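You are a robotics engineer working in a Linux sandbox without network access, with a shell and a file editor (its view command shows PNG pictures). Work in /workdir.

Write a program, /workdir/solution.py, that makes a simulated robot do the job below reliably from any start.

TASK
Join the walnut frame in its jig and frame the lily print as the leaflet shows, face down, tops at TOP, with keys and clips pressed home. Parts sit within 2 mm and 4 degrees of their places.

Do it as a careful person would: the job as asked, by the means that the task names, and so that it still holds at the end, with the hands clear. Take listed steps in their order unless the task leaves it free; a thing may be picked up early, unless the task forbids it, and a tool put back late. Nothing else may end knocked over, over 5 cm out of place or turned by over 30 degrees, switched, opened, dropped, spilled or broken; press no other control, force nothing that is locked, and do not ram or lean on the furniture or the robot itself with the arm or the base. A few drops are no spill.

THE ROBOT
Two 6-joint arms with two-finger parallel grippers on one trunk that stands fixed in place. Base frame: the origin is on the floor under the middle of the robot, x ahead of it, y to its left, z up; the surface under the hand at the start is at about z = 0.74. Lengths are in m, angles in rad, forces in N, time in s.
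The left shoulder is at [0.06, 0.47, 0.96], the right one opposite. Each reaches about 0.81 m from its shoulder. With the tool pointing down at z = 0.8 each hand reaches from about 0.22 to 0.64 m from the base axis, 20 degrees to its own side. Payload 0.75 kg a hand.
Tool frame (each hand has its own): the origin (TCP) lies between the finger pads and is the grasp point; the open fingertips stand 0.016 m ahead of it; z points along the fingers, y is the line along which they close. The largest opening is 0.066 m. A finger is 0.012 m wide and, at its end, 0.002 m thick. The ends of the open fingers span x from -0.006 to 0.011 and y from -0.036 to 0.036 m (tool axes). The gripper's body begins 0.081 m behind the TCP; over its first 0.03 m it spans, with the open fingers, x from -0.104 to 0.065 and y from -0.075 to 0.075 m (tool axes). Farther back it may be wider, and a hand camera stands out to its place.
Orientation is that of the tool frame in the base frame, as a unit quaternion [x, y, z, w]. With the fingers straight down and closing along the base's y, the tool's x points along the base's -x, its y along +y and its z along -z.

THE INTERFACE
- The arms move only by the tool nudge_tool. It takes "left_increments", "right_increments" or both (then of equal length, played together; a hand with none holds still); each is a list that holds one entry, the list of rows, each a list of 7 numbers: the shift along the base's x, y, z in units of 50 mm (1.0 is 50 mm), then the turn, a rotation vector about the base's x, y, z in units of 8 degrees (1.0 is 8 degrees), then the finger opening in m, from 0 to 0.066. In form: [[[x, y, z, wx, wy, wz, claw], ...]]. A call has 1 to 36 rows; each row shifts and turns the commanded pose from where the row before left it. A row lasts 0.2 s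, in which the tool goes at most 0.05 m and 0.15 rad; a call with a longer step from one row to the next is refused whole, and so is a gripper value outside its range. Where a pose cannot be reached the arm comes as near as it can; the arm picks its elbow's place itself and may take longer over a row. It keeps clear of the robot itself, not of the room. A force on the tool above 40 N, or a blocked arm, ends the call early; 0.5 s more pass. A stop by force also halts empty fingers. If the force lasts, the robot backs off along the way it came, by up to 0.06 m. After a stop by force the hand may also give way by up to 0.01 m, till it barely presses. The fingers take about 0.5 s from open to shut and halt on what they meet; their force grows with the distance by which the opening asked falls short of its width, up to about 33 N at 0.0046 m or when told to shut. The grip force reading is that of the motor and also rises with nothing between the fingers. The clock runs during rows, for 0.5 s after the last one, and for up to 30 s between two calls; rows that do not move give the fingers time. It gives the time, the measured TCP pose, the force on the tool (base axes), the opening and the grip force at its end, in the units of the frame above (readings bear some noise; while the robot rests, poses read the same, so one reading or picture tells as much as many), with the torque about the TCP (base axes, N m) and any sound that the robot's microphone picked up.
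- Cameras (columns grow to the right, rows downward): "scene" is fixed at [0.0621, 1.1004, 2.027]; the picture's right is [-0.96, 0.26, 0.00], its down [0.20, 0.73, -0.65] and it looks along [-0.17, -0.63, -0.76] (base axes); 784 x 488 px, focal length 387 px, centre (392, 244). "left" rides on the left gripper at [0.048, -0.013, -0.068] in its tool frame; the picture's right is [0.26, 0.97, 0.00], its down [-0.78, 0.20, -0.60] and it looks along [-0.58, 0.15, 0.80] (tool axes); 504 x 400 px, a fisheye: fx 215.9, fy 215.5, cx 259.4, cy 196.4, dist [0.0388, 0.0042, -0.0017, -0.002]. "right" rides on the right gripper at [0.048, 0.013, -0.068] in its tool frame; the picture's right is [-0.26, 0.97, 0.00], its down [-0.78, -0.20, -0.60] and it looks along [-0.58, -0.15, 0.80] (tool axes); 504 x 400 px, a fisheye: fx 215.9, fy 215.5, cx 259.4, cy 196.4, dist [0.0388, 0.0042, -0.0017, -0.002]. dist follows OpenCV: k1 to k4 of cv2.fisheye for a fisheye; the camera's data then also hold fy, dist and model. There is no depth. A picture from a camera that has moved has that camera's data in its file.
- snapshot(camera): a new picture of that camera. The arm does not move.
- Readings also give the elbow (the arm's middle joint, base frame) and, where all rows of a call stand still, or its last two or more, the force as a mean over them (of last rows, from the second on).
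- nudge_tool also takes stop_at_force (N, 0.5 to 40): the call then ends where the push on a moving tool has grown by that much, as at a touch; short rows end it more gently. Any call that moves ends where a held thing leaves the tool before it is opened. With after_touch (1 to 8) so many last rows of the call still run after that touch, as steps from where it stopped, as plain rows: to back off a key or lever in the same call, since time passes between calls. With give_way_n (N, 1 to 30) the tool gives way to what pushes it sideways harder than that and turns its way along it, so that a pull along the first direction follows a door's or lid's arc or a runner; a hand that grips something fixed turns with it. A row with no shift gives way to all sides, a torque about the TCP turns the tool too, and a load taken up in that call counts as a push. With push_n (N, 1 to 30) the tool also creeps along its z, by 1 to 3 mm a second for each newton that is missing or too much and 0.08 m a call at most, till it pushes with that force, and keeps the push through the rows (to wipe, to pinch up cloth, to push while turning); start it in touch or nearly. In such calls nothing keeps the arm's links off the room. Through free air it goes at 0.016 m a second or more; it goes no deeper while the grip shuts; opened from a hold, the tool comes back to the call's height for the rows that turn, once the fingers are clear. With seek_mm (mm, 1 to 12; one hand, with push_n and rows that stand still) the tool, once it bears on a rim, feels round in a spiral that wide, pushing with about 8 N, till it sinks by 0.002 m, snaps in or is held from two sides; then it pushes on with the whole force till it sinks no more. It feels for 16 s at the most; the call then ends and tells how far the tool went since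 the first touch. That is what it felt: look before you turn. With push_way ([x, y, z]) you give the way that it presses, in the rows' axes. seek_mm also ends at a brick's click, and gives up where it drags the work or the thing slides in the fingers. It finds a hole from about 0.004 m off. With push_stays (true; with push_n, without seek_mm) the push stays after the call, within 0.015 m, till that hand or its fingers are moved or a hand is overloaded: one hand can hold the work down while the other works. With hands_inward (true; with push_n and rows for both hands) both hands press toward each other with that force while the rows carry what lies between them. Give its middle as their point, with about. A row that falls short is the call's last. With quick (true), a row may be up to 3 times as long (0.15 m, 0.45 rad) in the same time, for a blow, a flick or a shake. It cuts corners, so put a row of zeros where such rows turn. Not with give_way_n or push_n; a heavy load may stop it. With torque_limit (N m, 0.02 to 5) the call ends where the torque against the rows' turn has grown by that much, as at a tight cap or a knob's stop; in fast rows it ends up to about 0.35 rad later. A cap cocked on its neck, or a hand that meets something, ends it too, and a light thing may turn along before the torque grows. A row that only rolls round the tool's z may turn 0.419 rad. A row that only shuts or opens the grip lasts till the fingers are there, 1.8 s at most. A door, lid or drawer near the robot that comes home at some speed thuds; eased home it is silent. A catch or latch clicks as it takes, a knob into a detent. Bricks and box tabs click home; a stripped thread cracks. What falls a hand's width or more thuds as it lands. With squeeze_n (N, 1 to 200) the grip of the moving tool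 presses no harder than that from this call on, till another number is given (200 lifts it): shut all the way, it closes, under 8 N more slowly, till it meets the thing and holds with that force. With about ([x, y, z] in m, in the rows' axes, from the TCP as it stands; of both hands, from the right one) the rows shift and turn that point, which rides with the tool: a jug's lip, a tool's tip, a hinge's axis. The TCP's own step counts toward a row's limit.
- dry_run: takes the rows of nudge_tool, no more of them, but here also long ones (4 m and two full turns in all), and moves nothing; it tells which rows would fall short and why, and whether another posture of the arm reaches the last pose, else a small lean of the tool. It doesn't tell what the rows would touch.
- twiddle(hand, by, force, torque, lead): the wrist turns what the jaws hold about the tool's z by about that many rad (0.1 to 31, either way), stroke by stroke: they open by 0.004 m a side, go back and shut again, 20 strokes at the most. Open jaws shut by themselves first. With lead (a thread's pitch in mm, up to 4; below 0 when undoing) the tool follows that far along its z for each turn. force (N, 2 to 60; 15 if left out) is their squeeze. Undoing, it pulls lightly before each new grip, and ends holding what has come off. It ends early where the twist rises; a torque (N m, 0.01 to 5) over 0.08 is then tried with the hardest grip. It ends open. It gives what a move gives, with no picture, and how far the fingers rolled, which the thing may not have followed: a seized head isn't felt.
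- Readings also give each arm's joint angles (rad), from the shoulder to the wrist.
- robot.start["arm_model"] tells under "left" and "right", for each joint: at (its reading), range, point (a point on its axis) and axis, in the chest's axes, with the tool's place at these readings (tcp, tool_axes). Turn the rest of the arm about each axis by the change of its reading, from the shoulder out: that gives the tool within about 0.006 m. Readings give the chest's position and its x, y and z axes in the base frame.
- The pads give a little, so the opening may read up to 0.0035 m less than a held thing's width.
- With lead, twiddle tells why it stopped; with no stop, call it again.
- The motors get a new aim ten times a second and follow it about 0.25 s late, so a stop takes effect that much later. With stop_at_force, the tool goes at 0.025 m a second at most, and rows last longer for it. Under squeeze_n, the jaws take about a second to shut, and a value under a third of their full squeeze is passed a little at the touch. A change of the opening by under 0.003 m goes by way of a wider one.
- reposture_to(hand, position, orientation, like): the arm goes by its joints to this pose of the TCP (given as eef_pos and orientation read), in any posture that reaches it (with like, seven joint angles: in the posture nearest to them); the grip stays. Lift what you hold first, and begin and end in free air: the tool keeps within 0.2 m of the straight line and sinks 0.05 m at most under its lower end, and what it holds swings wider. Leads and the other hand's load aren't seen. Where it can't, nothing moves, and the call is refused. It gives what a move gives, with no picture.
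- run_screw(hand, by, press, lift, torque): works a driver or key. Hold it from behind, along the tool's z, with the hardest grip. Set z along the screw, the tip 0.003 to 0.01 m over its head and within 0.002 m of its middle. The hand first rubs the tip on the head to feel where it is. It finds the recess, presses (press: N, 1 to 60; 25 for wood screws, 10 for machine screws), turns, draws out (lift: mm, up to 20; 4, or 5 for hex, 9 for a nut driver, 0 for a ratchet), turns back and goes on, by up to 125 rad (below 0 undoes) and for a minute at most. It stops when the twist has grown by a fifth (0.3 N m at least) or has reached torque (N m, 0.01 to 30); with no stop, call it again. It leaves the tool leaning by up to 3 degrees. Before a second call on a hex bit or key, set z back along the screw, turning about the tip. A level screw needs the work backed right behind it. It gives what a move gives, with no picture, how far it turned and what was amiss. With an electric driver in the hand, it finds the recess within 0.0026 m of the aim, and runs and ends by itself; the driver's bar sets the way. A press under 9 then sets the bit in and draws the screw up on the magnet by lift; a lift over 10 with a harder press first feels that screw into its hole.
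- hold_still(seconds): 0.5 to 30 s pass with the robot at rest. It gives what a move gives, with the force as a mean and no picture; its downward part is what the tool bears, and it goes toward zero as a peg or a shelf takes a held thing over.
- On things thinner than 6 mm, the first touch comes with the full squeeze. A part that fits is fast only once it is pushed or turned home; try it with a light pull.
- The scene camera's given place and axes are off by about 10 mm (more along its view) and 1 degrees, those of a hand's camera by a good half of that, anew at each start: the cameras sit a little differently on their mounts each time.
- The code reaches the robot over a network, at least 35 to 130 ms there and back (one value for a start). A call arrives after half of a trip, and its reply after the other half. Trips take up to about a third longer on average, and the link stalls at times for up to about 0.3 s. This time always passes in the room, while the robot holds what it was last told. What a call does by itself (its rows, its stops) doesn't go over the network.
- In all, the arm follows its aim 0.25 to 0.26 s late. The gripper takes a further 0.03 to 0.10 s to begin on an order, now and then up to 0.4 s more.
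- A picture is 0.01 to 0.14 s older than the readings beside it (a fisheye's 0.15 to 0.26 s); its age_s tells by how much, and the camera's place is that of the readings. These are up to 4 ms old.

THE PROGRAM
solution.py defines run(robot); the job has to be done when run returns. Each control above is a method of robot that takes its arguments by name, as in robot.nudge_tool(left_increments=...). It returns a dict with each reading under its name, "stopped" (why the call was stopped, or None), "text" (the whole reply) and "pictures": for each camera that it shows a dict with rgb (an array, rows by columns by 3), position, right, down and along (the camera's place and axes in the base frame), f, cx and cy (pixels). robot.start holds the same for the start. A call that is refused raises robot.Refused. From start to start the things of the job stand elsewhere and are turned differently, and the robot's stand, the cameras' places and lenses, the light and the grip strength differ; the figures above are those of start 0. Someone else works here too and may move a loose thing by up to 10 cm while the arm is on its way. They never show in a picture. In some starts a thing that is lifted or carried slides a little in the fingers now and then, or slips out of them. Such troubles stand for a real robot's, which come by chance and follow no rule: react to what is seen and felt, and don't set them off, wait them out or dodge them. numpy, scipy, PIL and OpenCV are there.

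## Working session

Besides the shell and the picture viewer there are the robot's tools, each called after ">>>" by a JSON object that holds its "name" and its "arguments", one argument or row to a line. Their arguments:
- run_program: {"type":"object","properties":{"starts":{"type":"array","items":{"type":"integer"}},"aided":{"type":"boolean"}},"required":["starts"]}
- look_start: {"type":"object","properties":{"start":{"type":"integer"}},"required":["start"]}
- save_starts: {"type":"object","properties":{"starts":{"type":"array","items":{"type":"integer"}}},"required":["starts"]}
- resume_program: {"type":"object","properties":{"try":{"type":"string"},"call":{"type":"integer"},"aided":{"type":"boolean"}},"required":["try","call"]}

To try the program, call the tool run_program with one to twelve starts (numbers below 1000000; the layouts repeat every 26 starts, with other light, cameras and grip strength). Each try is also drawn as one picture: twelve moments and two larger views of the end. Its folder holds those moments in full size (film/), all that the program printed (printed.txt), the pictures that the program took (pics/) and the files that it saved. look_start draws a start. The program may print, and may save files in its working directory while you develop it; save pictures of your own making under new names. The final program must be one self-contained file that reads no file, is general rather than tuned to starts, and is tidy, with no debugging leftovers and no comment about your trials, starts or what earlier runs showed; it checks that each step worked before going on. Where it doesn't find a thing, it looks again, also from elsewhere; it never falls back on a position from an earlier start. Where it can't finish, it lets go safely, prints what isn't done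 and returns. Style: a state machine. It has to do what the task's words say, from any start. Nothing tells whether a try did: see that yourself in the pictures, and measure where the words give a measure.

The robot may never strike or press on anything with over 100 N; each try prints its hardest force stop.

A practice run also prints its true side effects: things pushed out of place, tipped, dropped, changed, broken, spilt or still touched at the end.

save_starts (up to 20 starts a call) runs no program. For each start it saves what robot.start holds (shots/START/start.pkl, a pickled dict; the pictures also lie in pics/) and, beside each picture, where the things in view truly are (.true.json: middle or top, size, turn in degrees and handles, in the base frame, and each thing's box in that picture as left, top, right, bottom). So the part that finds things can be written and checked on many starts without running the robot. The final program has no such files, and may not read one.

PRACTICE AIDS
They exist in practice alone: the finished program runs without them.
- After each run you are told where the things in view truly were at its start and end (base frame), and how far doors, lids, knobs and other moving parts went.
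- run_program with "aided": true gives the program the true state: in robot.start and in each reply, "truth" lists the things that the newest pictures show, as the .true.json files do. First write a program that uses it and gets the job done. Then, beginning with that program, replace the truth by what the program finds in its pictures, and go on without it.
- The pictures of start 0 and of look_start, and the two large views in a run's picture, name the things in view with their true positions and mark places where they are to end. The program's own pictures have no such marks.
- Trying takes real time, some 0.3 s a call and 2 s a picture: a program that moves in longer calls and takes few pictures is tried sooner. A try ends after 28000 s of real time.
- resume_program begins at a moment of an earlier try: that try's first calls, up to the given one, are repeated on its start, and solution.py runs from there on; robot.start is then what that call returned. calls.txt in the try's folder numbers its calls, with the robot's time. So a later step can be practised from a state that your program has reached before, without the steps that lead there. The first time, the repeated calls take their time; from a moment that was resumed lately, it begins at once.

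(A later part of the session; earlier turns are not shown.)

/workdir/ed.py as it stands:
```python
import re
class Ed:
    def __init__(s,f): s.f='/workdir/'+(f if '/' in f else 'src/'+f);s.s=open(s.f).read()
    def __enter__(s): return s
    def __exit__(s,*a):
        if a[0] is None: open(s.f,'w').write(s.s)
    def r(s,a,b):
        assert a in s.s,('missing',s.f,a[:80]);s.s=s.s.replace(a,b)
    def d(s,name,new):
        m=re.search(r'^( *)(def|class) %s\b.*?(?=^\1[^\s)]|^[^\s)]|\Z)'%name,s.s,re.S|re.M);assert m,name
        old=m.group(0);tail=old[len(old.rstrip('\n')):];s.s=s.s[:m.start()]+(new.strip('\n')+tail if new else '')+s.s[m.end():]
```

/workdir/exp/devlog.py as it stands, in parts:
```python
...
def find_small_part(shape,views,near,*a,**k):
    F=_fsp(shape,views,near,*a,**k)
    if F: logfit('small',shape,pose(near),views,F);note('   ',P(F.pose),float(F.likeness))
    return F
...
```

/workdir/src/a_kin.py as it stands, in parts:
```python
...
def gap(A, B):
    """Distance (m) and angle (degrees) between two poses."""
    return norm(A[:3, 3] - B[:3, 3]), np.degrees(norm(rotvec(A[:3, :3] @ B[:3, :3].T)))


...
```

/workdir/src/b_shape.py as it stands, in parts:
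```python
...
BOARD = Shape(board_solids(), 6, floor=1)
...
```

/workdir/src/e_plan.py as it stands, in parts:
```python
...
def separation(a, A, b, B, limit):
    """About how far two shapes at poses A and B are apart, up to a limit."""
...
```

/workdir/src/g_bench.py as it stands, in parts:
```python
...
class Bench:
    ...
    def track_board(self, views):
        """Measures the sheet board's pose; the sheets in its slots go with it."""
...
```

```bash
cd /workdir; cat src/h_job.py
```

```text
# ----------------------------------------------------------------- the job

SEATS = RAIL_SEATS + KEY_SEATS + SHEET_SEATS + CLIP_SEATS
PLUG_DEPTH = 7 * MM    # to which the fingers put a key or clip into its hole
STAND_ANGLE = 55       # at which they stand a sheet in the frame


def far_edge(shape):
    return np.array([shape.high[0], 0, shape.low[2]])


# The poses, in the frame of its seat, in which the fingers let go of a part.
RELEASES = {
    RAIL: [pose(0.7 * MM * Z)],
    KEY: [flat(0, 0, 16 * MM - PLUG_DEPTH, spin) for spin in (0, 180)],
    CLIP: [pose()],
    **{shape: [shifted(turned_about(pose(), far_edge(shape), turn(Y, STAND_ANGLE)), -5.5 * MM * X)] for shape in SHEETS},
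}

# The ways in which a part can rest on a level surface, each with the number of turns that set it upright.
RESTS = {
    RAIL: [(turn(X, 0), 0), (turn(X, 90), 1), (turn(X, -90), 1)],
    KEY: [(turn(X, 0), 0), (turn(X, 90), 1), (turn(X, -90), 1), (turn(X, 180), 2), (turn(Y, 90), 2), (turn(Y, -90), 2)],
    CLIP: [(turn(Y, 17), 0), (turn(X, 100), 1), (turn(X, -100), 1), (turn(X, 180), 2)],
}


class Job(Bench):
    """The handling of the parts."""

    def __init__(self, robot):
        super().__init__(robot)
        self.snapped, self.board_drawn, self.dead_ends = {}, False, 0

    def seat_targets(self, shape):
        seats = [seat for seat in SEATS if seat.shape is shape and seat not in self.fitted]
        return [Target(self.place_of(seat) @ release, seat, release, 0)
                for seat in (seats[:1] if shape is RAIL else seats) for release in RELEASES[shape]]

    def rest_targets(self, part, turns_left):
        """Poses on the jig, and for a rail also on its board, in which a part can be set down for a new hold.

        A rail that lies on its side is stood on an edge, from which it tips onto its face."""
        floor = self.jig.pose @ pose(Z * (40 if SHEET_SEATS[-1] in self.fitted else 23.3) * MM)
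        others = [body for body in self.frame(SHEET_SEATS) + self.loose if body is not part]
        spots = [(floor, 0, 0)]
        if part.shape is not RAIL:
            spots += [(floor, x, y) for x, y in arc(0, 0, 0.035, (90, 180, 270))]
        elif TRAY in self.boards:
            spots += product([self.boards[TRAY].pose @ pose(Z * TRAY.high[2])], (0, -0.05), (0.08, 0.04, 0, -0.04, -0.08))
        local, side = pose(), np.sign(part.pose[2, 1])
        if part.shape is RAIL and abs(part.pose[2, 1]) > 0.8 and not turns_left:
            local = turned_about(local, -side * RAIL.high[1] * Y, turn(X, 42 * side))
        for (R, turns), (floor, x, y), degrees in product(RESTS[part.shape], spots, range(0, 360, 15)):
            if turns == turns_left:
                T = pose(rotation=turn(Z, degrees) @ R) @ pose(-part.shape.middle)
                T = floor @ shifted(T, (x, y, -apply(T, part.shape.vertices)[:, 2].min()))
                if all(separation(part.shape, T, *body, 0.015) >= 0.015 for body in others):
                    yield Target(T @ local, None, local, 5 * np.hypot(x, y))

    def aim_of(self, target):
        """Where a target is by the latest look."""
        return self.place_of(target.seat) @ target.local if target.seat else target.pose

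    def plan(self, part):
        """The next move for a part: to its seat, or else to a rest from which it is nearer to that; None if there is none."""
        shape, obstacles, hole = part.shape, self.things(part), self.seat_holding(part)
        seats = [target for target in self.seat_targets(shape) if hole in (None, target.seat)]

        def holds(body, turns_left):
            grasps = [grasp for grasp in FITTING_GRASPS[shape] + TURNING_GRASPS[shape] if shape is RAIL
                      or any(R[2] @ grasp.tool[:3, 2] < -0.5 for R, count in RESTS[shape] if count == turns_left)]
            return list(pickups(self.arms, body, grasps, obstacles))

        def to_seat(body):
            return next(moves(list(pickups(self.arms, body, FITTING_GRASPS[shape], obstacles)), seats, obstacles), None)

        lying = part if shape in SHEETS else self.grounded(part)
        direct = to_seat(lying)
        if shape in SHEETS or hole or (direct and direct.cost < (8 if shape is RAIL else 5.5)):
            return direct
        turns = max(RESTS[shape], key=lambda rest: rest[0][2] @ part.pose[2, :3])[1]
        for turns_left in sorted({0, max(turns - 1, 0), turns}):
            options, tried = [direct] if direct else [], []
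            for move in islice(moves(holds(lying, turns_left), list(self.rest_targets(part, turns_left)), obstacles), 400):
                if len(tried) < 12 and not any(gap(move.target.pose, T)[1] < 20 for T in tried):
                    tried.append(move.target.pose)
                    rested = Body(shape, move.target.pose @ inv(move.target.local))
                    onward = holds(rested, turns_left - 1) if turns_left else [to_seat(rested)]
                    options += [move._replace(cost=0.5 * move.cost + step.cost + 2) for step in onward if step]
            if options:
                return min(options, key=lambda move: move.cost)
        return None

    def rake(self, arm, part):
        """Draws a part that offers no hold into the open, with the fingertips on it."""
        obstacles = self.things(part)

        def room(by):
            return sum(max(separation(part.shape, shifted(part.pose, share * by + 3 * MM * Z), *body, 0.15), 0) ** 0.25
                       for share in (0.5, 1) for body in obstacles)

        by = max((np.array([x, y, 0]) for x, y in arc(0, 0, 0.02, range(0, 360, 30))), key=room)
        corners = apply(part.pose, part.shape.vertices)
        top = corners[corners[:, 2] > corners[:, 2].max() - 0.1 * part.shape.radius - MM].mean(axis=0)
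        self.touch(arm, top, 2.5)
        arm.drag(by)
        arm.rise(0.03)
        part.pose = shifted(part.pose, 0.7 * by)

    def grip(self, part, move):
        arm, grasp = move.arm, move.grasp
        arm.opening = move.opening
        self.go(arm, backed(part.pose @ move.approach, 0.03))
        if part.shape in SHEETS:
            self.track_board([arm.look()])
        else:
            views = [arm.look()]
            fit = despite_glare(lambda: refit(part.shape, part.pose, views, spread(1, 0.6, 0.5, 1.5), good=0.4),
                                part.shape, views, part.middle, 0.55)
            if fit.score < 0.3 or gap(fit.pose, part.pose)[0] > 6 * MM:
                raise Setback("a part has been moved")
            part.pose = fit.pose
        T = part.pose @ move.approach
        near = backed(T, 0.02 if grasp.width < 4 * MM or part.shape is RAIL else 0.014)
        arm.line(near)
        arm.settle(near, (move.opening - grasp.width) / 5, 4 * MM)
        arm.line(T, speed=0.03)
        arm.settle(T, 0.7 * MM + grasp.width / 30, 1.2 * MM)
        arm.set_opening(0)
        if not max(grasp.width - 4 * MM, 0.3 * MM) < arm.width < grasp.width + 2 * MM:
            arm.set_opening(move.opening)
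            arm.line(backed(T, 0.03))
            raise Setback("the fingers did not close on a part as expected")
        self.loose.remove(part)
        # The pads centre the part between them and turn its faces flat against theirs.
        held = inv(arm.tool) @ part.pose
        point = apply(held, apply(grasp.tool, TIP))
        held = turned_about(held, point, rot(np.cross(held[:3, :3] @ grasp.tool[:3, 1], Y)))
        self.loads[arm] = Body(part.shape, shifted(held, -point[1] * Y))

    def let_go(self, arm):
        """Opens the fingers and draws them back."""
        arm.set_opening(min(arm.width + 0.01, WIDE_OPEN))
        arm.line(shifted(backed(arm.tool, 0.015), 0.015 * Z))

    def leave(self, arm, tipping=pose()):
        """Leaves the load lying loose where it is."""
        load, self.loads[arm] = self.loads[arm], None
        self.loose.insert(0, Body(load.shape, arm.tool @ load.pose @ tipping))
        self.let_go(arm)

    def lookout(self, arm, target, height):
        """A tool pose with the load over its target, drawn aside so far that it hides no hole from the camera."""
        load = self.loads[arm]
        T = shifted(self.aim_of(target) @ inv(load.pose), height * Z)
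        if target.seat and load.shape in SOCKETS:
            hole = apply(self.place_of(target.seat), SOCKETS[load.shape].vertices)
            for _ in range(8):
                eye = apply(T, arm.mount[:3, 3])
                if any(shape.hides(apply(inv(at), eye), apply(inv(at), hole), 2 * MM).any()
                       for shape, at in hand_at(T, arm.width, load) if shape is not PALM):
                    T = shifted(T, -6 * MM * unit(T[:3, 0] * (1, 1, 0)))
        return T

    def hover(self, arm, target, *heights):
        """Brings the load over a target and measures both; gives the tool pose that puts it there."""
        views = []
        for height in heights:
            T = self.lookout(arm, target, height)
            if gap(arm.tool, T)[0] < 0.06 and gap(arm.tool, T)[1] < 25 and arm.straight([arm.tool, T]):
                arm.line(T)
            else:
                self.go(arm, T)
            views.append(arm.look())
            self.check_hold(arm)
            if target.seat:
                self.track_load(arm, views[-1])
                self.track_jig(views)
            else:
                with suppress(Setback):    # some of the holds for turning a part hide it
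                    self.track_load(arm, views[-1])
        if target.seat in KEY_SEATS + CLIP_SEATS:
            self.track_socket(views[-1], target.seat)
        T = self.aim_of(target) @ inv(self.loads[arm].pose)
        if clearance(shifted(T, 2.5 * MM * Z), arm.width, self.things(), limit=MM) < 0 or not arm.straight([arm.tool, T]):
            raise Setback("a part has slid too far in the fingers")
        return T

    def misfit(self, arm, target):
        """The held part's pose in the frame of its target, by a new look."""
        self.track_load(arm, arm.look())
        return inv(self.aim_of(target)) @ arm.tool @ self.loads[arm].pose

    def set_down(self, arm, target):
        T = self.hover(arm, target, 0.04)
        arm.line(T, speed=0.03)
        arm.settle(T, 3 * MM, MM)
        self.leave(arm, inv(target.local))

    def lower_rail(self, arm, target):
        """Comes down outside the neighbours' mitres, closes up to them over the fences and sinks between these."""
        along = across = 0
        for _ in range(4):
            T = self.hover(arm, target, 0.08, 0.035)
            for out, up in ((5, 19), (0.5, 18), (0.3, 0)):
                stop = shifted(T, self.place_of(target.seat)[:3, :3] @ (along, across - out, up) * MM)
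                arm.line(stop, speed=0.03)
                if arm.tool[2, 3] < stop[2, 3] + 5 * MM:
                    arm.settle(stop, (0.7 + 0.3 * out) * MM)
            ends = apply(self.misfit(arm, target), [(-0.1, 0, 0), (0.1, 0, 0)])[:, 2]
            if ends.max() < 6 * MM:
                return
            along += np.clip((ends[0] - ends[1]) / (3 * MM), -1.7, 1.7)
            across += 1.5 if ends.min() > 9.5 * MM else -1.5 if ends.min() > 4 * MM else 0
            arm.rise(0.04)
        raise Setback("a rail does not sink into the jig")

    def seat_rail(self, arm, target):
        """Lays a rail into the jig; the first one also serves to draw the jig within good reach."""
        self.lower_rail(arm, target)
        pull = np.minimum((max(0.42, self.edge + 0.112), -0.045, np.inf) - self.jig.pose[:3, 3], 0)
        if any(separation(JIG, shifted(self.jig.pose, pull), *body, 4 * MM) < 4 * MM for body in self.things(self.jig)):
            pull[1] = 0
        if not self.fitted and norm(pull) > 0.015:
            arm.drag(MM * Z + pull)
            self.jig.pose = shifted(self.jig.pose, pull)
            arm.line(shifted(arm.tool, 2 * MM * X), shifted(arm.tool, 2 * MM * X + 0.04 * Z))
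            self.lower_rail(arm, target)
        self.note_fitted(target.seat, arm)
        self.let_go(arm)

    def plug(self, arm, target):
        """Sets a key or clip into its hole, feeling round for it if need be."""
        load = self.loads[arm]
        for radius, first in ((1.1 * MM, 0), (1.3 * MM, 60), (2.2 * MM, 30)):
            T = self.hover(arm, target, 0.027)
            T = shifted(T, -T[:3, 2] * (1.5, 1.5, 0) * MM)    # leaning fingers slide ahead as they press
            above, snaps = shifted(T, (PLUG_DEPTH + 2 * MM) * Z), arm.snaps
            arm.line(shifted(above, 5 * MM * Z), above, speed=0.03)
            arm.settle(above, 0.7 * MM, point=apply(load.pose, Z * load.shape.low[2]))
            if arm.feel_in(T, [(0, 0)] + arc(0, 0, radius, range(first, 360, 120 if radius < 2 * MM else 60)), 3.4 * MM):
                break
            arm.rise(0.01)
        else:
            raise Setback("a part does not find its hole")
        self.note_fitted(target.seat, arm)
        if arm.snaps == snaps:
            arm.push(*((shifted(arm.tool, -0.01 * Z), 12) if load.shape is CLIP else (shifted(arm.tool, -2 * MM * Z), 4)))
        self.snapped[target.seat] = arm.snaps > snaps
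        arm.relax()
        self.let_go(arm)

    def straighten(self, arm, seat):
        """Turns the gripped clip in its hole till its tongue points inward."""
        clip = arm.tool @ self.loads[arm].pose
        self.note_fitted(seat, arm)
        turns = np.linspace(0, heading(inv(clip) @ self.place_of(seat)), 7)
        arm.line(*[turned_about(arm.tool, clip[:3, 3], turn(Z, degrees)) for degrees in turns[1:]], speed=0.03)
        self.let_go(arm)

    def stand_sheet(self, arm, target):
        """Stands a sheet on its far edge in the frame: one corner first, which then slides up to its rail."""
        load, watcher = self.loads[arm], self.other(arm)
        watcher.opening = WIDE_OPEN
        self.views(watcher, apply(self.jig.pose, (0.04, -0.02, 0.04)), [(0.27, 35, 55, -20)])
        watcher.play([watcher.aim])
        empty = watcher.look()
        self.track_jig([empty])
        seat = self.place_of(target.seat)
        ahead, aside = seat[:3, 0], seat[:3, 1] * arm.side
        corner = apply(seat, far_edge(load.shape)) + load.shape.high[1] * aside
        standing = shifted(self.aim_of(target), -MM * Z)
        canted = shifted(turned_about(standing, corner, turn(np.cross(Z, aside), 4)), Z * (TABLE + 0.036 - corner[2]))

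        def holding(T, by):
            return shifted(T, by * MM) @ inv(load.pose)

        arm.reset_aim()
        if not self.travel(arm, holding(canted, 35 * Z)):
            raise Setback("the %s arm finds no way" % arm.hand)
        self.watch_sheet(arm, empty)
        arm.line(holding(canted, 13 * Z - 4 * aside), speed=0.03)
        self.watch_sheet(arm, empty)
        arm.line(holding(canted, -4 * aside), speed=0.03)
        arm.line(holding(canted, 4 * aside), holding(standing, 4 * aside), speed=0.02)
        arm.line(holding(standing, 5 * ahead), speed=0.02)

    def lay_sheet(self, arm, target):
        """Lets a standing sheet down on the lower finger, and slips that out from under it."""
        self.stand_sheet(arm, target)
        shape, seat, T = self.loads[arm].shape, self.place_of(target.seat), arm.tool
        self.note_fitted(target.seat, arm)
        arm.set_opening(0.05)
        fingertip = TIP - np.sign(T[2, 1]) * 0.025 * Y
        steep = pose(rotation=tool_axes(seat[:3, :3] @ (0.28, -0.36 * arm.side, -0.9), T[:3, 1]))
        stops = []
        for share in np.linspace(0, 1, 7):
            R = between(T, steep, share)[:3, :3]
            leaning = turned_about(pose(), far_edge(shape), turn(Y, 10 + (STAND_ANGLE - 22) * (1 - share)))
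            stops.append(pose(apply(seat @ leaning, far_edge(shape) * (-1, 1, 1)) - R @ (fingertip - 0.015 * Z), R))
        low = shifted(stops[-1], Z * (TABLE + 0.046 - apply(stops[-1], fingertip)[2]))
        arm.line(*stops[:-1], low, speed=0.05)
        arm.line(shifted(low, -0.018 * seat[:3, 0]), speed=0.008)
        arm.rise(0.04)

    def touch(self, arm, point, force):
        """Presses the shut fingertips on what lies at about a point; gives the height at which they meet it."""
        def stance(lean):
            R = viewpoint(arm, point, 0, lean, 0, 90)[:3, :3]
            return pose(point - R @ TIP + Z * 1.8 * MM * np.sin(np.radians(lean)), R)

        T = min(map(stance, range(0, 50, 5)), key=lambda T: effort(arm, shifted(T, 0.02 * Z)))
        above = shifted(T, 0.016 * Z)
        if arm.opening or gap(arm.tool, above)[0] > 0.2:
            arm.opening = 0
            self.go(arm, shifted(above, 0.015 * Z))
        arm.line(shifted(arm.tool, Z * max(above[2, 3] - arm.tool[2, 3], 0)), above, speed=0.1)
        arm.push(shifted(T, -0.012 * Z), force, stride=5 * MM)
        return arm.tool[2, 3] - T[2, 3]

    def bed_sheet(self, seat):
        """Feels whether a sheet lies flat in the frame, and slides it toward its low side till it does."""
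        arm, corners = self.right, np.array([(-1, 1, 0), (1, -1, 0), (1, 1, 0), (-1, -1, 0)])
        for attempt in range(8):
            T = self.place_of(seat)
            heights = []
            for corner in corners:
                heights.append(self.touch(arm, apply(T, 0.055 * corner + Z * seat.shape.high[2]), 3))
                if len(heights) == 2 and max(heights) < 2 * MM:
                    return arm.rise(0.03)
            slope = np.array(heights) @ corners
            downhill = unit(-slope if norm(slope) > 2.5 * MM else corners[(attempt + 1) % 4])
            self.touch(arm, apply(T, 0.035 * downhill + Z * seat.shape.high[2]), 2.5)
            arm.drag(T[:3, :3] @ downhill * 0.008)
            arm.rise(0.03)
        raise Setback("a sheet does not sink into the frame")

    def press_home(self, arm, seat):
        """Presses on a key or clip in its hole; tells whether it has snapped in or lies as low as it should."""
        snaps = arm.snaps
        proud = self.touch(arm, apply(self.place_of(seat), Z * seat.shape.high[2]), 16)
        self.snapped[seat] = arm.snaps > snaps
        arm.rise(0.03)
        return -4 * MM < proud < (4 if arm.snaps > snaps else 1) * MM

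    def secure(self, seat):
        """Makes sure of a part that has been put in; one that is not right counts as loose again."""
        if seat.shape in SHEETS:
            return self.bed_sheet(seat)
        arm = self.fitters[seat]
        arm.opening = WIDE_OPEN
        check = {RAIL: self.check_rail, KEY: self.check_key, CLIP: self.check_clip}[seat.shape]
        if not (check(arm, seat) and (seat.shape is RAIL or self.snapped.get(seat) or self.press_home(arm, seat))):
            self.loose.insert(0, Body(seat.shape, self.jig.pose @ self.fitted.pop(seat)))
            raise Setback("a part is not home")

    def draw_board(self):
        """Draws the sheet board a little nearer by the ribs of its first slot, with all that is on it."""
        arm, board = self.left, self.boards[BOARD]
        move = min(pickups([arm], board, RIB_GRASPS, self.things(board)), key=lambda move: move.cost, default=None)
        if not move:
            raise Setback("there is no way to take hold of the sheet board")
        arm.opening, T = move.opening, board.pose @ move.approach
        self.go(arm, backed(T, 0.04))
        arm.line(T, speed=0.04)
        arm.set_opening(0)
        start, self.board_drawn = arm.tool, True
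        arm.drag(-0.04 * X)
        for body in [board] + [body for body in self.loose if separation(*body, *board, 4 * MM) < 4 * MM]:
            body.pose = shifted(body.pose, (arm.tool - start)[:3, 3] * (1, 1, 0))
        arm.relax()
        arm.set_opening(move.opening)
        arm.rise(0.04)

    def push_jig_back(self):
        """Pushes the jig toward where it stood, with the open fingers on its near edge."""
        arm, jig = self.right, self.jig.pose
        distance = (self.home - jig)[0, 3]
        arm.opening = WIDE_OPEN
        R = jig[:3, :3] @ DOWN
        T = pose(apply(jig, (JIG.low[0] - 0.016, 0, 6 * MM)) - R @ TIP, R)
        self.go(arm, shifted(T, 0.06 * Z))
        arm.line(T)
        arm.push(shifted(T, (distance + 0.008) * X), 20, X, stride=8 * MM)
        arm.line(shifted(arm.tool, -0.008 * X), shifted(arm.tool, 0.07 * Z - 0.008 * X))
        self.jig.pose = shifted(jig, distance * X)

    def make_way(self, arm, part):
        """A part that offers no hold is measured once more, then doubted and sought anew, then raked free."""
        self.dead_ends += 1
        if part.shape not in SHEETS and self.dead_ends % 3 == 2:
            self.forget(part)
        elif part.shape not in SHEETS and self.dead_ends % 3 == 0:
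            self.rake(arm, part)

    def fetch(self, part):
        """Measures a loose part, picks it up and gives its target; one that is found standing in its hole stays there."""
        arm = self.nearer_arm(part.middle)
        for _ in range(2):
            arm.opening = WIDE_OPEN
            self.study(arm, part)
            seat = self.seat_holding(part)
            if seat and (seat in self.fitted or not self.askew(part, seat)):
                self.loose.remove(part)
                return self.note_fitted(seat, arm)
            move = self.plan(part)
            if not move:
                self.make_way(arm, part)
                raise Setback("there is no way to take hold of a part")
            if move.arm is arm:
                break
            arm = move.arm
        self.grip(part, move)
        if seat:
            return self.straighten(arm, seat)
        arm.rise(0.04)
        return move.target

    def new_target(self, arm, seats):
        """Where the part can go as it sits in the fingers now: to one of the seats, or else to a rest on the jig."""
        load = self.loads[arm]
        hold = Move(0, arm, Grasp(inv(load.pose), arm.width, 0), None, None, None)
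        choices = [seats] + [list(self.rest_targets(load, turns)) for turns in range(3)]
        return next((move.target for targets in choices for move in moves([hold], targets, self.things())), None)

    def put_down(self, arm):
        """Lowers the load onto whatever is under it, and lets go."""
        T = arm.tool
        while (clearance(shifted(T, -0.01 * Z), arm.width, self.things(), self.loads[arm]) > 0
               and arm.straight([T, shifted(T, -0.01 * Z)])):
            T = shifted(T, -0.004 * Z)
        arm.line(T)
        arm.push(shifted(T, -0.02 * Z), 2)
        self.leave(arm)
```

```bash
cd /workdir; cat src/i_run.py; cat exp/devlog.py exp/e12.py exp/skip.py exp/todo.py
```

```text
# ------------------------------------------------------- the state machine

State = Enum("State", "CALIBRATE SURVEY CHOOSE SEARCH DRAW_BOARD PICK PLACE SECURE RETURN_JIG RECOVER GIVE_UP DONE")
PART_NAMES = {RAIL: "rail", KEY: "key", PANE: "pane", PRINT: "print", BACK: "back", CLIP: "clip"}
PATIENCE = 24    # setbacks and new holds that one part may cost


class Framer:
    """Works through the leaflet's steps. Each state is a method that returns the next state."""

    def __init__(self, robot, job):
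        self.troubles, self.job = (Setback, robot.Refused), job
        self.calibrated, self.secured = [], []
        self.part = self.target = self.reason = None
        self.attempts = self.searches = self.placings = 0

    def run(self, state=State.CALIBRATE):
        while state is not State.DONE:
            try:
                state = getattr(self, state.name.lower())()
            except self.troubles as trouble:
                self.reason, self.attempts = trouble, self.attempts + 1
                state = State.RECOVER if self.attempts < PATIENCE else State.GIVE_UP

    def wanted(self):
        return next((seat.shape for seat in SEATS if seat not in self.job.fitted), None)

    def carrier(self):
        return next((arm for arm, load in self.job.loads.items() if load), None)

    def calibrate(self):
        for arm in self.job.arms:
            arm.reset_aim()
        for arm in self.job.arms:
            if arm not in self.calibrated:
                self.job.calibrate(arm)
                self.calibrated.append(arm)
        return State.SURVEY

    def survey(self):
        job = self.job
        job.loose = []
        job.note_parts(RAIL, job.survey_right())
        views = job.survey_left()
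        for shape in (KEY, CLIP):
            job.note_parts(shape, views)
        job.unexplored = []
        return State.CHOOSE

    def choose(self):
        if self.job.unexplored:
            return State.CALIBRATE
        if any(seat not in self.secured for seat in self.job.fitted):
            return State.SECURE
        if not self.wanted():
            return State.RETURN_JIG
        self.part = next((body for body in self.job.loose if body.shape is self.wanted()), None)
        if not self.part or self.job.lost:
            return State.SEARCH
        far = self.part.shape is BACK and self.part.middle[0] > 0.645
        return State.DRAW_BOARD if far and not self.job.board_drawn and self.attempts < 3 else State.PICK

    def draw_board(self):
        self.job.left.opening = WIDE_OPEN
        self.job.study(self.job.left, self.part)
        self.job.draw_board()
        return State.CHOOSE

    def search(self):
        """Looks for a missing part: where it was lost, then all over the bench."""
        job, shape = self.job, self.wanted()
        surveys = [job.survey_left, lambda: job.survey_spot(job.jig.middle), job.survey_right]
        spot = job.lost.pop() if job.lost else None
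        if shape in SHEETS:
            job.survey_left()
        elif spot is not None:
            job.note_parts(shape, job.survey_spot(spot))
        else:
            self.searches += 1
            job.note_parts(shape, surveys[(-self.searches if shape is RAIL else self.searches - 1) % 3]())
        if not any(body.shape is shape for body in job.loose):
            raise Setback("a %s is not to be found" % PART_NAMES[shape])
        return State.CHOOSE

    def pick(self):
        job = self.job
        # Should this part make trouble, the others get their turn first.
        job.loose.sort(key=lambda body: body is self.part)
        self.target, self.placings = None, 0
        self.target = job.fetch(self.part)
        return State.PLACE if self.target else State.CHOOSE

    def place(self):
        job, arm, shape = self.job, self.carrier(), self.part.shape
        self.placings += 1
        if shape in SHEETS:
            self.target = job.seat_targets(shape)[0]
        elif self.placings > 4:
            self.target = None
        elif self.placings > 1 or not self.target:
            self.target = job.new_target(arm, job.seat_targets(shape) if self.placings < 3 else [])
        if not self.target:
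            job.put_down(arm)
        elif not self.target.seat:
            job.set_down(arm, self.target)
            self.attempts += 1
        else:
            (job.seat_rail if shape is RAIL else job.lay_sheet if shape in SHEETS else job.plug)(arm, self.target)
        return State.CHOOSE if self.attempts < PATIENCE else State.GIVE_UP

    def secure(self):
        seat = next(seat for seat in self.job.fitted if seat not in self.secured)
        self.job.secure(seat)
        self.secured.append(seat)
        self.attempts = self.searches = self.job.sidestep[:] = 0
        return State.CHOOSE

    def return_jig(self):
        job = self.job
        for _ in range(3):
            job.right.opening = WIDE_OPEN
            job.find_jig_again()
            if job.home[0, 3] - job.jig.pose[0, 3] < 0.012:
                break
            job.push_jig_back()
        for arm in job.arms:
            job.park(arm)
        return State.DONE

    def recover(self):
        """Gets the hands into free air and notes what they have lost; the next looks are from elsewhere."""
        job = self.job
        job.sidestep[:] = 9 * np.cos(2.4 * self.attempts), 24 * np.sin(2.4 * self.attempts)
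        for arm in job.arms:
            if not job.loads[arm] and not arm.opening and arm.width > MM:
                arm.set_opening(min(arm.width + 0.01, WIDE_OPEN))
            arm.reset_aim()
            job.check_hold(arm)
            if clearance(arm.tool, arm.width, job.things(), job.loads[arm]) < 0.012:
                arm.rise(0.03)
        if self.carrier():
            return State.PLACE
        if "jig" in str(self.reason) and not job.unexplored:
            job.find_jig_again()
        return State.CHOOSE

    def give_up(self):
        for arm in self.job.arms:
            try:
                if self.job.loads[arm]:
                    self.job.put_down(arm)
                self.job.park(arm)
            except self.troubles as trouble:
                print("The %s hand is not clear: %s." % (arm.hand, trouble))
        with suppress(*self.troubles):
            if self.job.fitted:
                self.return_jig()
        missing = Counter(PART_NAMES[seat.shape] for seat in SEATS if seat not in self.secured)
        print("Gave up: %s. Not done: %s." % (self.reason, ", ".join("%s x %d" % item for item in missing.items())
                                              or "putting the jig back"))
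        return State.DONE


def run(robot):
    Framer(robot, Job(robot)).run()


import pickle, time, traceback, sys, os, glob
np.set_printoptions(precision=2,suppress=True,linewidth=200)
LOG=open('log.txt','w');VIEWS=open('views.pkl','wb');FITS=open('fits.pkl','wb');STATE=dict(n=0,t=0,truth={},calls=0,f=0)
NAMES={globals()[n]:n for n in 'FRAME JIG RAIL KEY CLIP BOARD TRAY PANE PRINT BACK TRUNK LEAFLET_ZONE WALL UNEXPLORED'.split()}
ALLSEATS=RAIL_SEATS+KEY_SEATS+SHEET_SEATS+CLIP_SEATS
def note(*a):
    print('%4.0f c%d v%d'%(STATE['t'],STATE['calls'],STATE['n']-1),*[round(float(x),2) if isinstance(x,(float,np.floating)) else x for x in a],file=LOG,flush=True)
def _look(s):
    r=s.robot.snapshot(camera=s.hand);s.listen(r);rgb=r['pictures'][s.hand]['rgb'];STATE['truth']=r.get('truth');STATE['n']+=1;STATE['calls']+=1
    pickle.dump(dict(hand=s.hand,png=cv2.imencode('.png',rgb)[1],joints=s.joints,width=s.width,offsets=s.offsets,flex=s.flex,base=s.base,mount=s.mount,cast=s.cast,truth=r.get('truth'),t=STATE['t'],tag=sys._getframe(1).f_code.co_name,lens=(s.lens.focal,s.lens.centre,s.lens.terms)),VIEWS);VIEWS.flush()
    v=View(rgb,s);v.n=STATE['n']-1;return v
Arm.look=_look
_take=Arm.take
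def _t(s,r):
    new=hasattr(s,'reply');_take(s,r);STATE['t']=r['time'];STATE['calls']+=new;x='; '.join(l for l in r['text'].split('\n') if l and not l.startswith(('left_','right_','chest','time:')) and 'joints allow a turn' not in l and not l.startswith('stops so far'))
    if (x or r['stopped']) and new: note('TEXT',r['stopped'],x[:400])
Arm.take=_t
def P(T): return '(%.1f %.1f %.1f y%.1f t%.1f)'%(*(T[:3,3]*1e3),heading(T),angle(T[:3,2],Z))
def D(A,B):
    d=difference(A,B);return '[%.1f %.1f %.1f|%.1f %.1f %.1f]'%(*d[:3]*1e3,*np.degrees(d[3:]))
def logfit(who,shape,guess,views,f,hiders=()):
    pickle.dump(dict(who=who,shape=NAMES.get(shape),guess=guess,views=[getattr(v,'n',-1) for v in views],pose=f.pose,score=f.score,hiders=[(NAMES.get(s),T) for s,T in hiders]),FITS);FITS.flush()
    if who not in('calibrate','find_jig','<genexpr>','find_rails'): note('  f%d'%STATE['f'],who,NAMES.get(shape),f.score,f.count,D(f.pose,guess))
    STATE['f']+=1
_refit=refit
def refit(shape,guess,views,fr,hiders=(),*a,**k):
    f=_refit(shape,guess,views,fr,hiders,*a,**k);logfit(sys._getframe(1).f_code.co_name,shape,guess,views,f,hiders);return f
_fsp=find_small_part
def find_small_part(shape,views,near,*a,**k):
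    F=_fsp(shape,views,near,*a,**k)
    if F: logfit('small',shape,pose(near),views,F);note('   ',P(F.pose),float(F.likeness))
    return F
_fr=fit_rail
def fit_rail(guess,views,*a,**k):
    f=_fr(guess,views,*a,**k);logfit(sys._getframe(1).f_code.co_name,RAIL,guess,views,f);return f
_fi=Fit.__init__
def _fit(s,shape,guess,views,sp,re,hiders=(),*a,**k):
    _fi(s,shape,guess,views,sp,re,hiders,*a,**k);w=sys._getframe(1).f_code.co_name
    if w.startswith(('check',)): logfit(w,shape,guess,views,s,hiders)
Fit.__init__=_fit
_settle=Arm.settle
def _s(s,T,across=.7*MM,up=1.5*MM,point=TIP):
    c=STATE['calls'];_settle(s,T,across,up,point);e=(apply(s.tool,point)-apply(T,point))*1e3
    print('settle',STATE['calls']-c,e.round(1),file=RES,flush=True)
    if STATE['calls']-c>5: note('  settle',STATE['calls']-c,e.round(1))
Arm.settle=_s
_follow=Arm.follow
RES=open('res.txt','w')
def _f(s,path,speed):
    _follow(s,path,speed);print(STATE['calls'],s.hand[0],sys._getframe(1).f_code.co_name,sys._getframe(2).f_code.co_name,((s.joints-path[-1])*1e3).round(),((s.model.forward(s.joints)-s.model.forward(path[-1]))[:3,3]*1e3).round(1),file=RES,flush=True)
Arm.follow=_f
_play=Arm.play
PL=open('plays.pkl','wb')
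def _pl(s,aims,**k):
    q=s.joints;a0=s.aim
    try: _play(s,aims,**k)
    finally:
        if sys._getframe(1).f_code.co_name=='push': l=sys._getframe(1).f_locals;print('push',STATE['calls'],D(s.tool,l['T']),'%.1f'%l['strain'],s.force,file=RES,flush=True)
        if sys._getframe(2).f_code.co_name=='step': l=sys._getframe(3).f_locals;print('feel',STATE['calls'],D(s.tool,l['T']),np.round(np.array(l['offset'])*1e3,1),s.force,file=RES,flush=True)
        r=s.reply;pickle.dump(dict(hand=s.hand,q0=q,q=s.joints,aims=[s.model.inverse(T) for T in [a0]+aims],F=r[s.hand+'_contact_force'],M=r[s.hand+'_ft_torque'],who=[sys._getframe(i).f_code.co_name for i in(1,2)],k=k,c=STATE['calls'],tag=STATE.get('tag')),PL);PL.flush()
Arm.play=_pl
_plan=Job.plan
def _p(s,part,*a):
    t=time.process_time();m=_plan(s,part,*a)
    if not m: note('NOPLAN',NAMES[part.shape],P(part.pose));STATE['np']=STATE.get('np',0)+1;save(s,'n%d'%STATE['np']);return m
    note('PLAN',NAMES[part.shape],P(part.pose),m.arm.hand,'cost',m.cost,'w %.0f/%.0f'%(m.grasp.width*1e3,m.opening*1e3),'lean %.0f>%.0f'%tuple(angle((T@m.grasp.tool)[:3,2],-Z) for T in(part.pose,m.target.pose)),'seat',ALLSEATS.index(m.target.seat) if m.target.seat else P(m.target.pose),'%.1fs'%(time.process_time()-t));return m
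Job.plan=_p
_so=Arm.set_opening
def _o(s,o,**k):
    _so(s,o,**k)
    if o==0: note('  grip',s.width*1e3)
Arm.set_opening=_o
def truth(*words):
    t=STATE['truth'] or []
    t=t.get('things',t) if isinstance(t,dict) else t
    return [x for x in t if any(w in str(x) for w in words)]
def save(job,name):
    B=lambda b:b and (NAMES[b.shape],b.pose)
    pickle.dump(dict(arms=[{k:getattr(a,k) for k in('offsets','flex','base','mount','cast','opening','aim','joints')} for a in job.arms],jig=job.jig.pose,home=job.home,edge=job.edge,fix=[B(b) for b in job.fixtures],boards=[B(b) for b in job.boards.values()],loose=[B(b) for b in job.loose],fitted={ALLSEATS.index(s):T for s,T in job.fitted.items()},loads=[B(job.loads[a]) for a in job.arms],drawn=job.board_drawn,t=STATE['t'],calls=STATE['calls'],start=STATE['start']),open('ck_%s.pkl'%name,'wb'));note('CHECKPOINT',name,STATE['calls'])
def make(robot,cls):
    if robot.start['time']==0:
        STATE['start']=os.path.abspath('start.pkl');pickle.dump(robot.start,open('start.pkl','wb'));return cls(robot),False
    now=robot.start;C=[pickle.load(open(f,'rb')) for f in glob.glob('/workdir/runs/*_%s/ck_[0-9]*.pkl'%os.getcwd().split('_')[-1])]
    c=min(C,key=lambda c:abs(c['t']-now['time'])*.01+sum(norm(a['joints']-np.delete(now[h+'_joint angles'],2)) for a,h in zip(c['arms'],HANDS)))
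    class R:
        start=pickle.load(open(c['start'],'rb'))
        def __getattr__(s,k): return getattr(robot,k)
    job=cls(R());B=lambda b:b and Body(globals()[b[0]],b[1])
    for a,d,l in zip(job.arms,c['arms'],c['loads']): a.__dict__.update(d);a.take(now);job.loads[a]=B(l)
    job.jig=Body(JIG,c['jig']);job.home=c['home'];job.edge=c['edge'];job.fixtures=[B(b) for b in c['fix']];job.boards={B(b).shape:B(b) for b in c['boards']};job.loose=[B(b) for b in c['loose']];job.fitted={ALLSEATS[i]:T for i,T in c['fitted'].items()};job.unexplored=[];job.board_drawn=c.get('drawn')
    STATE.update(calls=c['calls'],start=c['start']);note('RESUMED',c['t'],now['time']);return job,True

def wrap(cls,name,f):
    o=getattr(cls,name)
    def w(s,*a,**k):
        r=o(s,*a,**k);f(s,r,*a);return r
    setattr(cls,name,w)
wrap(Job,'misfit',lambda s,r,*a:note('  misfit',D(r,pose())))
wrap(Job,'touch',lambda s,r,*a:note('  touch',r*1e3))
wrap(Job,'note_parts',lambda s,r,S,v:note('FOUND',NAMES[S],[np.round(b.middle*1e3).astype(int).tolist() for b in s.loose if b.shape is S]))
_tl=Job.track_load
def _tl2(s,arm,view):
    ld=s.loads[arm];g=view.tool@ld.pose
    try: _tl(s,arm,view)
    finally:
        if ld.shape is not RAIL:
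            class f: pose=view.tool@ld.pose;score=view.overlap(ld.shape,pose);count=0
            logfit('track_load',ld.shape,g,[view],f)
Job.track_load=_tl2
_fe=Arm.feel_in
def _fe2(s,T,*a):
    c=STATE['calls'];r=_fe(s,T,*a);note('  feel',r,STATE['calls']-c,D(s.tool,T));return r
Arm.feel_in=_fe2
def _sb(s,m): Exception.__init__(s,m);note('SETBACK',m,[sys._getframe(i).f_code.co_name for i in(1,2,3)])
Setback.__init__=_sb
def _ck(s,n): a=s.job.left;a.play([a.aim]);save(s.job,n)
wrap(Framer,'secure',lambda s,r:_ck(s,str(len(s.secured))))
wrap(Framer,'survey',lambda s,r:_ck(s,'0'))
def run(robot):
    job,res=make(robot,Job);f=Framer(robot,job)
    if res: f.calibrated=list(job.arms);f.secured=list(job.fitted)
    SEATS[:]=[s for S in TODO for s in ALLSEATS if s.shape is S]
    try: f.run(State.CHOOSE if res else State.CALIBRATE)
    except Exception as e: note('CRASH',traceback.format_exc()[-700:]);print(repr(e))
    note('END',len(f.secured))

PATIENCE=13
_gu=Framer.give_up
def _skip(s):
    bad=next((x for x in s.job.fitted if x not in s.secured),None);S=s.wanted()
    if S is RAIL or STATE['t']>2300 or STATE.get('skips',0)>3 or s.job.unexplored or not(S or bad): return _gu(s)
    STATE['skips']=STATE.get('skips',0)+1;s.attempts=0;note('SKIP',NAMES[bad.shape if bad else S])
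    if bad: s.secured.append(bad)
    else: SEATS[:]=[x for x in SEATS if x.shape is not S or x in s.job.fitted]
    if s.carrier(): s.job.put_down(s.carrier())
    return State.CHOOSE
Framer.give_up=_skip
_ch=Framer.choose
Framer.choose=lambda s:State.RETURN_JIG if STATE['t']>2200 else _ch(s)
TODO=(RAIL,KEY,PANE,PRINT,BACK,CLIP)
```

```bash
cd /workdir; cat > p6.py <<'EOF'
from ed import *
with Ed('g_bench.py') as e:
    e.r('''        for swing, roll in ((0, -35), (0, 35), (20, 0), (-20, -70)):
''','''        glimpses = []
        for swing, roll in ((0, -35), (0, 35), (20, 0), (-20, -70)):
''')
    e.r('''            if fit.score > 0.55:
                break
        else:
''','''            if fit.score > (0.42 if any(gap(fit.pose, T)[0] < 0.025 for T in glimpses) else 0.55):
                break
            glimpses.append(fit.pose)
        else:
''')
    e.r('''            fit = found = find_small_part(part.shape, views, part.middle)
''','''            fit = found = find_small_part(part.shape, views, part.middle)
            if separation(*part, *self.boards[BOARD], 0.02) < 0.02:
                with suppress(Setback):
                    self.track_board(views, 0.42)
''')
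    e.r('''    def track_board(self, views):''','''    def track_board(self, views, least=0.3):''')
    e.r('''        if fit.score < 0.3:
            self.loose = [body for body in self.loose if body not in sheets]
            raise''','''        if fit.score < least:
            raise''')
EOF
grep -n "track_board" src/*.py mock.py exp/*.py; cat mock.py
```

```text
src/g_bench.py:232:            return self.track_board(self.views(arm, self.boards[BOARD].middle, [(0.3, 20, 0, 60)]))
src/g_bench.py:246:    def track_board(self, views):
src/h_job.py:118:            self.track_board([arm.look()])
from off import *
import traceback,signal
def _al(*a): print("HANG",[(f.name,f.lineno) for f in traceback.extract_stack()[2:14]],flush=True);raise TimeoutError
signal.signal(signal.SIGALRM,_al)
NAMES={globals()[n]:n for n in 'FRAME JIG RAIL KEY CLIP BOARD TRAY PANE PRINT BACK TRUNK LEAFLET_ZONE WALL'.split()}
def truths(n):
    f=f'/workdir/shots/{n}/all.json'
    if os.path.exists(f): return json.load(open(f))
    out=[];S=[json.load(open(g)) for g in glob.glob(f'/workdir/shots/{n}/pics/*.true.json')]
    for d in sorted(glob.glob(f'/workdir/runs/*_start{n}/views.pkl')):
        L=load(d.split('/')[-2]);S+=[e['truth'] for e in L if e.get('truth') and e['t']<125]
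    for d in S:
        for x in (d.get('things',d) if isinstance(d,dict) else d):
            if not any(y['name']==x['name'] and (norm(np.subtract(y['centre'],x['centre']))<.012 or x['name'].split()[-1] not in('rail','key','clip')) for y in out): out.append(x)
    json.dump(out,open(f,'w'));return out
CLOCK=[0];VERB=[0]
def say(*a):
    if VERB[0]: print('%4.0f'%CLOCK[0],*[round(float(x),2) if isinstance(x,float) else x for x in a])
def _follow(s,path,speed):
    P_=[s.model.forward(q) for q in path];CLOCK[0]+=1.3+sum(max(gap(a,b)[0]/speed,np.radians(gap(a,b)[1])/.65) for a,b in zip(P_,P_[1:]));s.joints=np.array(path[-1])
def _to(s,T,*a,**k):
    q=s.joints_for(T);CLOCK[0]+=2
    if q is not None: s.joints=q
    return True
def _push(s,T,force,*a,**k):
    w=sys._getframe(1).f_code.co_name;_to(s,shifted(T,Z*{'touch':.012,'put_down':.02}.get(w,max(0,(s.tool-T)[2,3]))));return 0
def _open(s,o):
    s.opening=s.width=o;l=sys._getframe(1).f_locals
    if o==0 and 'grasp' in l: s.width=l['grasp'].width
_f0=_follow
def _follow2(s,*a):
    if s.opening or sys._getframe(2).f_code.co_name=='go' and sys._getframe(3).f_code.co_name=='touch': s.width=s.opening
    _f0(s,*a)
class V:
    def __init__(s,a): s.arm=a;s.tool=a.tool;s.camera=a.tool@a.mount
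    def overlap(s,*a): return 1
    def compare(s,*a): pass
class Fit_:
    def __init__(s,shape,guess,*a,**k): s.pose=guess;s.score=.9;s.count=100
Arm.follow=_follow2;Arm.settle=Arm.feel_in=_to;Arm.push=_push;Arm.set_opening=_open;Arm.reset_aim=Arm.play=lambda *a:None;Arm.look=lambda s:V(s);Arm.drag=lambda s,by:_to(s,shifted(s.tool,by))
import off
off.Fit=Fit_;off.fit_rail=lambda g,*a:Fit_(0,g)
off.find_small_part=lambda *a:Fit_(0,(lambda l:l.get('part') or l.get('clip'))(dict(sys._getframe(1).f_locals)).pose)
SB=[]
def _sb(s,m): Exception.__init__(s,m);SB.append(m+' '+'/'.join(sys._getframe(i).f_code.co_name for i in(2,3,4)));say('SETBACK',SB[-1])
Setback.__init__=_sb
_plan=Job.plan;PL=[]
def _p(s,part,*a):
    t=time.process_time()
    try: m=_plan(s,part,*a)
    except Setback: SB[-1]+=' '+NAMES[part.shape]+P(part.pose);raise
    if not m: SB.append('noplan '+NAMES[part.shape]+P(part.pose));return m
    PL.append(NAMES[part.shape][0].lower()+('%.0f'%m.cost if m.target.seat else '.'))
    say('PLAN',NAMES[part.shape],P(part.pose),m.arm.hand,'cost',m.cost,'w %.0f/%.0f'%(m.grasp.width*1e3,m.opening*1e3),'lean %.0f>%.0f'%tuple(angle((T@m.grasp.tool)[:3,2],-Z) for T in(part.pose,m.target.pose)),'seat',ALLSEATS.index(m.target.seat) if m.target.seat else P(m.target.pose),'%.1fs'%(time.process_time()-t));return m
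Job.plan=_p
def world(n,seed=0):
    rng=np.random.default_rng(seed);job=job_from('028_start%d/ck_0.pkl'%(0,2,3,4,9,20)[(n+seed)%6]);T_=truths(n);get=lambda w:[x for x in T_ if w in x['name']]
    pane=get('pane')[0];J=get('jig');B=flat(*pane['centre'][:2],TABLE,pane['yaw']+90)@pose(-2*MM*X)
    jig=flat(*J[0]['centre'][:2],TABLE,J[0]['yaw']+90) if J else flat(round(B[0,3]/.05)*.05,B[1,3]-.315,TABLE)
    job.jig=Body(JIG,jig);job.home=jig;job.edge=jig[0,3]-.22;job.fixtures=job.fixtures[:1]+[Body(z,pose(jig[:3,3])) for z in(LEAFLET_ZONE,WALL)]
    job.boards={BOARD:Body(BOARD,B)}
    for x in get('moulding'): job.boards[TRAY]=Body(TRAY,flat(*x['centre'][:2],TABLE,x['yaw']+90))
    if TRAY not in job.boards:
        Rl=[x for x in get('rail') if x['tilt']==0 and x['centre'][2]>.76];c=np.mean([x['centre'] for x in Rl],0);job.boards[TRAY]=Body(TRAY,flat(c[0],min(c[1],jig[1,3]-.3),TABLE,(Rl[0]['yaw']+90)%180-90))
    job.loose=[Body(s,B@at) for s,at in RACKED]
    for w,S,dy in(('rail',RAIL,0),('key',KEY,-135),('clip',CLIP,90)):
        for x in get(w)[:4]:
            best=None
            for phi in (range(0,360,10) if x['tilt'] else [0]):
              for yaw in (range(0,360,30) if x['tilt']>40 else [x['yaw']+dy]):
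                R=turn(Z,yaw)@turn(turn(Z,phi)@X,x['tilt']);v=S.vertices@R.T;T=pose(np.array(x['centre'])-R@S.middle,R);T[2,3]=max(x['foot_top_z'][0],TABLE)-v[:,2].min()
                e=abs(np.ptp(v[:,2])-np.ptp(x['foot_top_z']))+max(0,-min(separation(S,T,*b,MM) for b in job.things()))+rng.random()*3e-4
                if S is CLIP and x['tilt'] in(17,100): e+=.01*min(angle(R[2],r[2]) for r,_ in RESTS[CLIP])
                if best is None or e<best[0]: best=e,T
            job.loose.append(Body(S,best[1]))
        for k in range(4-len(get(w))): job.loose.append(Body(S,B@flat(-.0668,-.075+.05*k,.0195,0)))
    rng.shuffle(job.loose);return job
def go(n,seed=0,todo=None):
    signal.alarm(int(os.environ.get("TMO",150)));job=world(n,seed);CLOCK[0]=0;SB.clear();PL.clear();t=time.time()
    class R: Refused=KeyError
    f=Framer(R,job);f.troubles=(Setback,);f.calibrated=list(job.arms)
    off.print=lambda *a:None
    if todo: SEATS[:]=[s for s in ALLSEATS if s.shape in todo]
    try: f.run(State.CHOOSE)
    except Exception: print(n,' '.join(traceback.format_exc()[-300:].split()))
    print(n,'done',len(f.secured),'%.0fs cpu %.0f'%(CLOCK[0],time.time()-t),''.join(PL),dict(Counter(SB)) or '',flush=True);return job,f
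if __name__=='__main__':
    VERB[0]='v' in sys.argv;off.PATIENCE=8
    for a in sys.argv[1:]:
        if a!='v': go(int(a)%26,int(a)//26)
```

```bash
cd /workdir; cat t75.py; cat off.py; cat sm.py
```

```text
from off import *
ims=[]
for s in (25,7,17,5,14,22,10,4):
    r='033_start%d'%s;F=fits(r);L=load(r)
    for i,f in enumerate(F):
        if f['who']=='small' and f['shape']=='CLIP' and f['pose'][1,3]>.12 and L[f['views'][0]]['hand']=='left':
            job=job_from(r+'/ck_11.pkl');B=job.boards[BOARD].pose
            if BOARD.distance(apply(inv(B),[f['pose'][:3,3]]),.03)>.02: continue
            V=[view(L[k]) for k in f['views']]
            g=refit(BOARD,levelled(B,TABLE),V,spread(5,1,.1,1.5),[(CLIP,f['pose'])],good=.45,nudges=rings(4))
            print(s,i,round(g.score,2),g.count,D(g.pose,B))
            if len(ims)<8 and i%3==0: ims.append(draw(V[2],[(BOARD,g.pose),(CLIP,f['pose']),(BOARD,B)],2,(500,400),f['pose'][:3,3],text='%d %d'%(s,i)))
grid(ims,4)
# offline helpers on the new code
import pickle,glob,json,time,sys,os
for f in sorted(glob.glob('/workdir/src/*.py')): exec(compile(open(f).read(),f,'exec'))
np.set_printoptions(precision=2,suppress=True,linewidth=200)
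class FakeRobot:
    def __init__(s,start): s.start=start
def up(rgb,sc,g=1): return cv2.resize(np.ascontiguousarray((255*(rgb[:,:,::-1]/255.)**g).astype(np.uint8)),None,fx=sc,fy=sc,interpolation=cv2.INTER_CUBIC if sc>=1 else cv2.INTER_AREA)
def grid(ims,cols,f='v/a.png'):
    ims=list(ims)
    while len(ims)%cols: ims.append(ims[0]*0)
    cv2.imwrite('/workdir/'+f,np.vstack([np.hstack(ims[i:i+cols]) for i in range(0,len(ims),cols)]))
def draw(v,bodies,sc=1,size=None,at=None,g=.8,text=''):
    im=up(v.rgb,sc,g)
    for i,(S,T) in enumerate(bodies):
        _,uv,_,ol=v.edge_points(S,T)
        for p in (uv+.5)*sc-.5: cv2.circle(im,tuple(np.round(p*16).astype(int)),10 if sc>1.5 else 4,[(0,255,0),(255,255,0),(255,0,255),(255,0,0)][i%4],-1,cv2.LINE_AA,4)
    if size:
        c=(v.pixels(apply(bodies[0][1],bodies[0][0].middle) if at is None else at)+.5)*sc
        c=np.clip(c,0,[im.shape[1]-1,im.shape[0]-1])
        im=cv2.getRectSubPix(im,(size,size) if np.isscalar(size) else size,(float(round(c[0]))+.5,float(round(c[1]))+.5))
    if text: cv2.putText(im,str(text),(3,13),0,.45,(0,255,255))
    return im
def load(run):
    d=glob.glob(f'/workdir/runs/{run}')+glob.glob(f'/workdir/runs/{run}_*');f=open(d[0]+'/views.pkl','rb');L=[]
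    while 1:
        try: L.append(pickle.load(f))
        except Exception: return L
_R=FakeRobot(pickle.load(open('/workdir/shots/4/start.pkl','rb')));_A={h:Arm(_R,h) for h in HANDS}
import copy
def view(e):
    a=copy.copy(_A[e['hand']])
    for k in('joints','width','offsets','flex','base','mount','cast'): setattr(a,k,e[k])
    if "lens" in e: a.lens=copy.copy(a.lens);a.lens.focal,a.lens.centre,a.lens.terms=e["lens"]
    v=View(cv2.imdecode(e['png'],1),a);v.e=e;return v
def P(T): return '(%.1f %.1f %.1f y%.1f t%.1f)'%(*(T[:3,3]*1e3),heading(T),angle(T[:3,2],Z))
def note(*a): print(*[round(float(x),2) if isinstance(x,(float,np.floating)) else x for x in a])
def tints(v):
    g=v.rgb.mean(2,keepdims=True)*.45*np.ones(3)
    for n,c in(('walnut',(0,120,255)),('red',(255,0,0)),('brass',(255,255,0))):
        t=(v.tint(n)*v.clear)[...,None];g=g*(1-t)+t*np.array(c)
    return g.astype(np.uint8)
ALLSEATS=RAIL_SEATS+KEY_SEATS+SHEET_SEATS+CLIP_SEATS
def D(A,B):
    d=difference(A,B);return '[%.1f %.1f %.1f|%.1f %.1f %.1f]'%(*d[:3]*1e3,*np.degrees(d[3:]))
def job_from(f):
    c=pickle.load(open(glob.glob('/workdir/runs/'+f)[0],'rb'));job=Job(FakeRobot(pickle.load(open(c['start'],'rb'))));B=lambda b:b and Body(globals()[b[0]],b[1])
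    for a,d,l in zip(job.arms,c['arms'],c['loads']): a.__dict__.update(d);job.loads[a]=B(l)
    job.jig=Body(JIG,c['jig']);job.home=c['home'];job.edge=c['edge'];job.fixtures=[B(b) for b in c['fix']];job.boards={B(b).shape:B(b) for b in c['boards']};job.loose=[B(b) for b in c['loose']];job.fitted={ALLSEATS[i]:T for i,T in c['fitted'].items()};job.unexplored=[]
    return job
def fits(run):
    f=open(f'/workdir/runs/{run}/fits.pkl','rb');L=[]
    while 1:
        try: L.append(pickle.load(f))
        except Exception: return L
NAMES={globals()[n]:n for n in 'FRAME JIG RAIL KEY CLIP BOARD TRAY PANE PRINT BACK TRUNK LEAFLET_ZONE WALL'.split()}
def plays(run):
    f=open('runs/%s/plays.pkl'%run,'rb');L=[]
    try:
        while 1: L.append(pickle.load(f))
    except EOFError: return L
def things(e,w=''):
    t=e['truth'] or [];t=t.get('things',t) if isinstance(t,dict) else t
    return [x for x in t if w in x['name']]
import sys,glob,re
for d in sorted(glob.glob('runs/%s_*'%sys.argv[1]),key=lambda d:int(d.split('start')[-1])):
    o=[]
    for l in open(d+'/log.txt'):
        w=l.split()
        if ' PLAN' in l: o.append(w[4][0].lower()+(w[-2] if w[-3]=='seat' else '.'))
        elif 'SETBACK' in l: o.append('!%s[%s:%s]'%(w[0],''.join(x[0] for x in l.split('SETBACK')[1].split('[')[0].split()),re.findall(r"'(\w+)'",l)[0]))
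        elif 'CHECKPOINT' in l: o.append('#'+w[4])
        elif 'feel False' in l: o.append('f')
        elif re.search('SKIP|CRASH|END',l): o.append(' '.join([w[0]]+w[3:6]))
    print(d.split('start')[-1]+':',' '.join(o))
```

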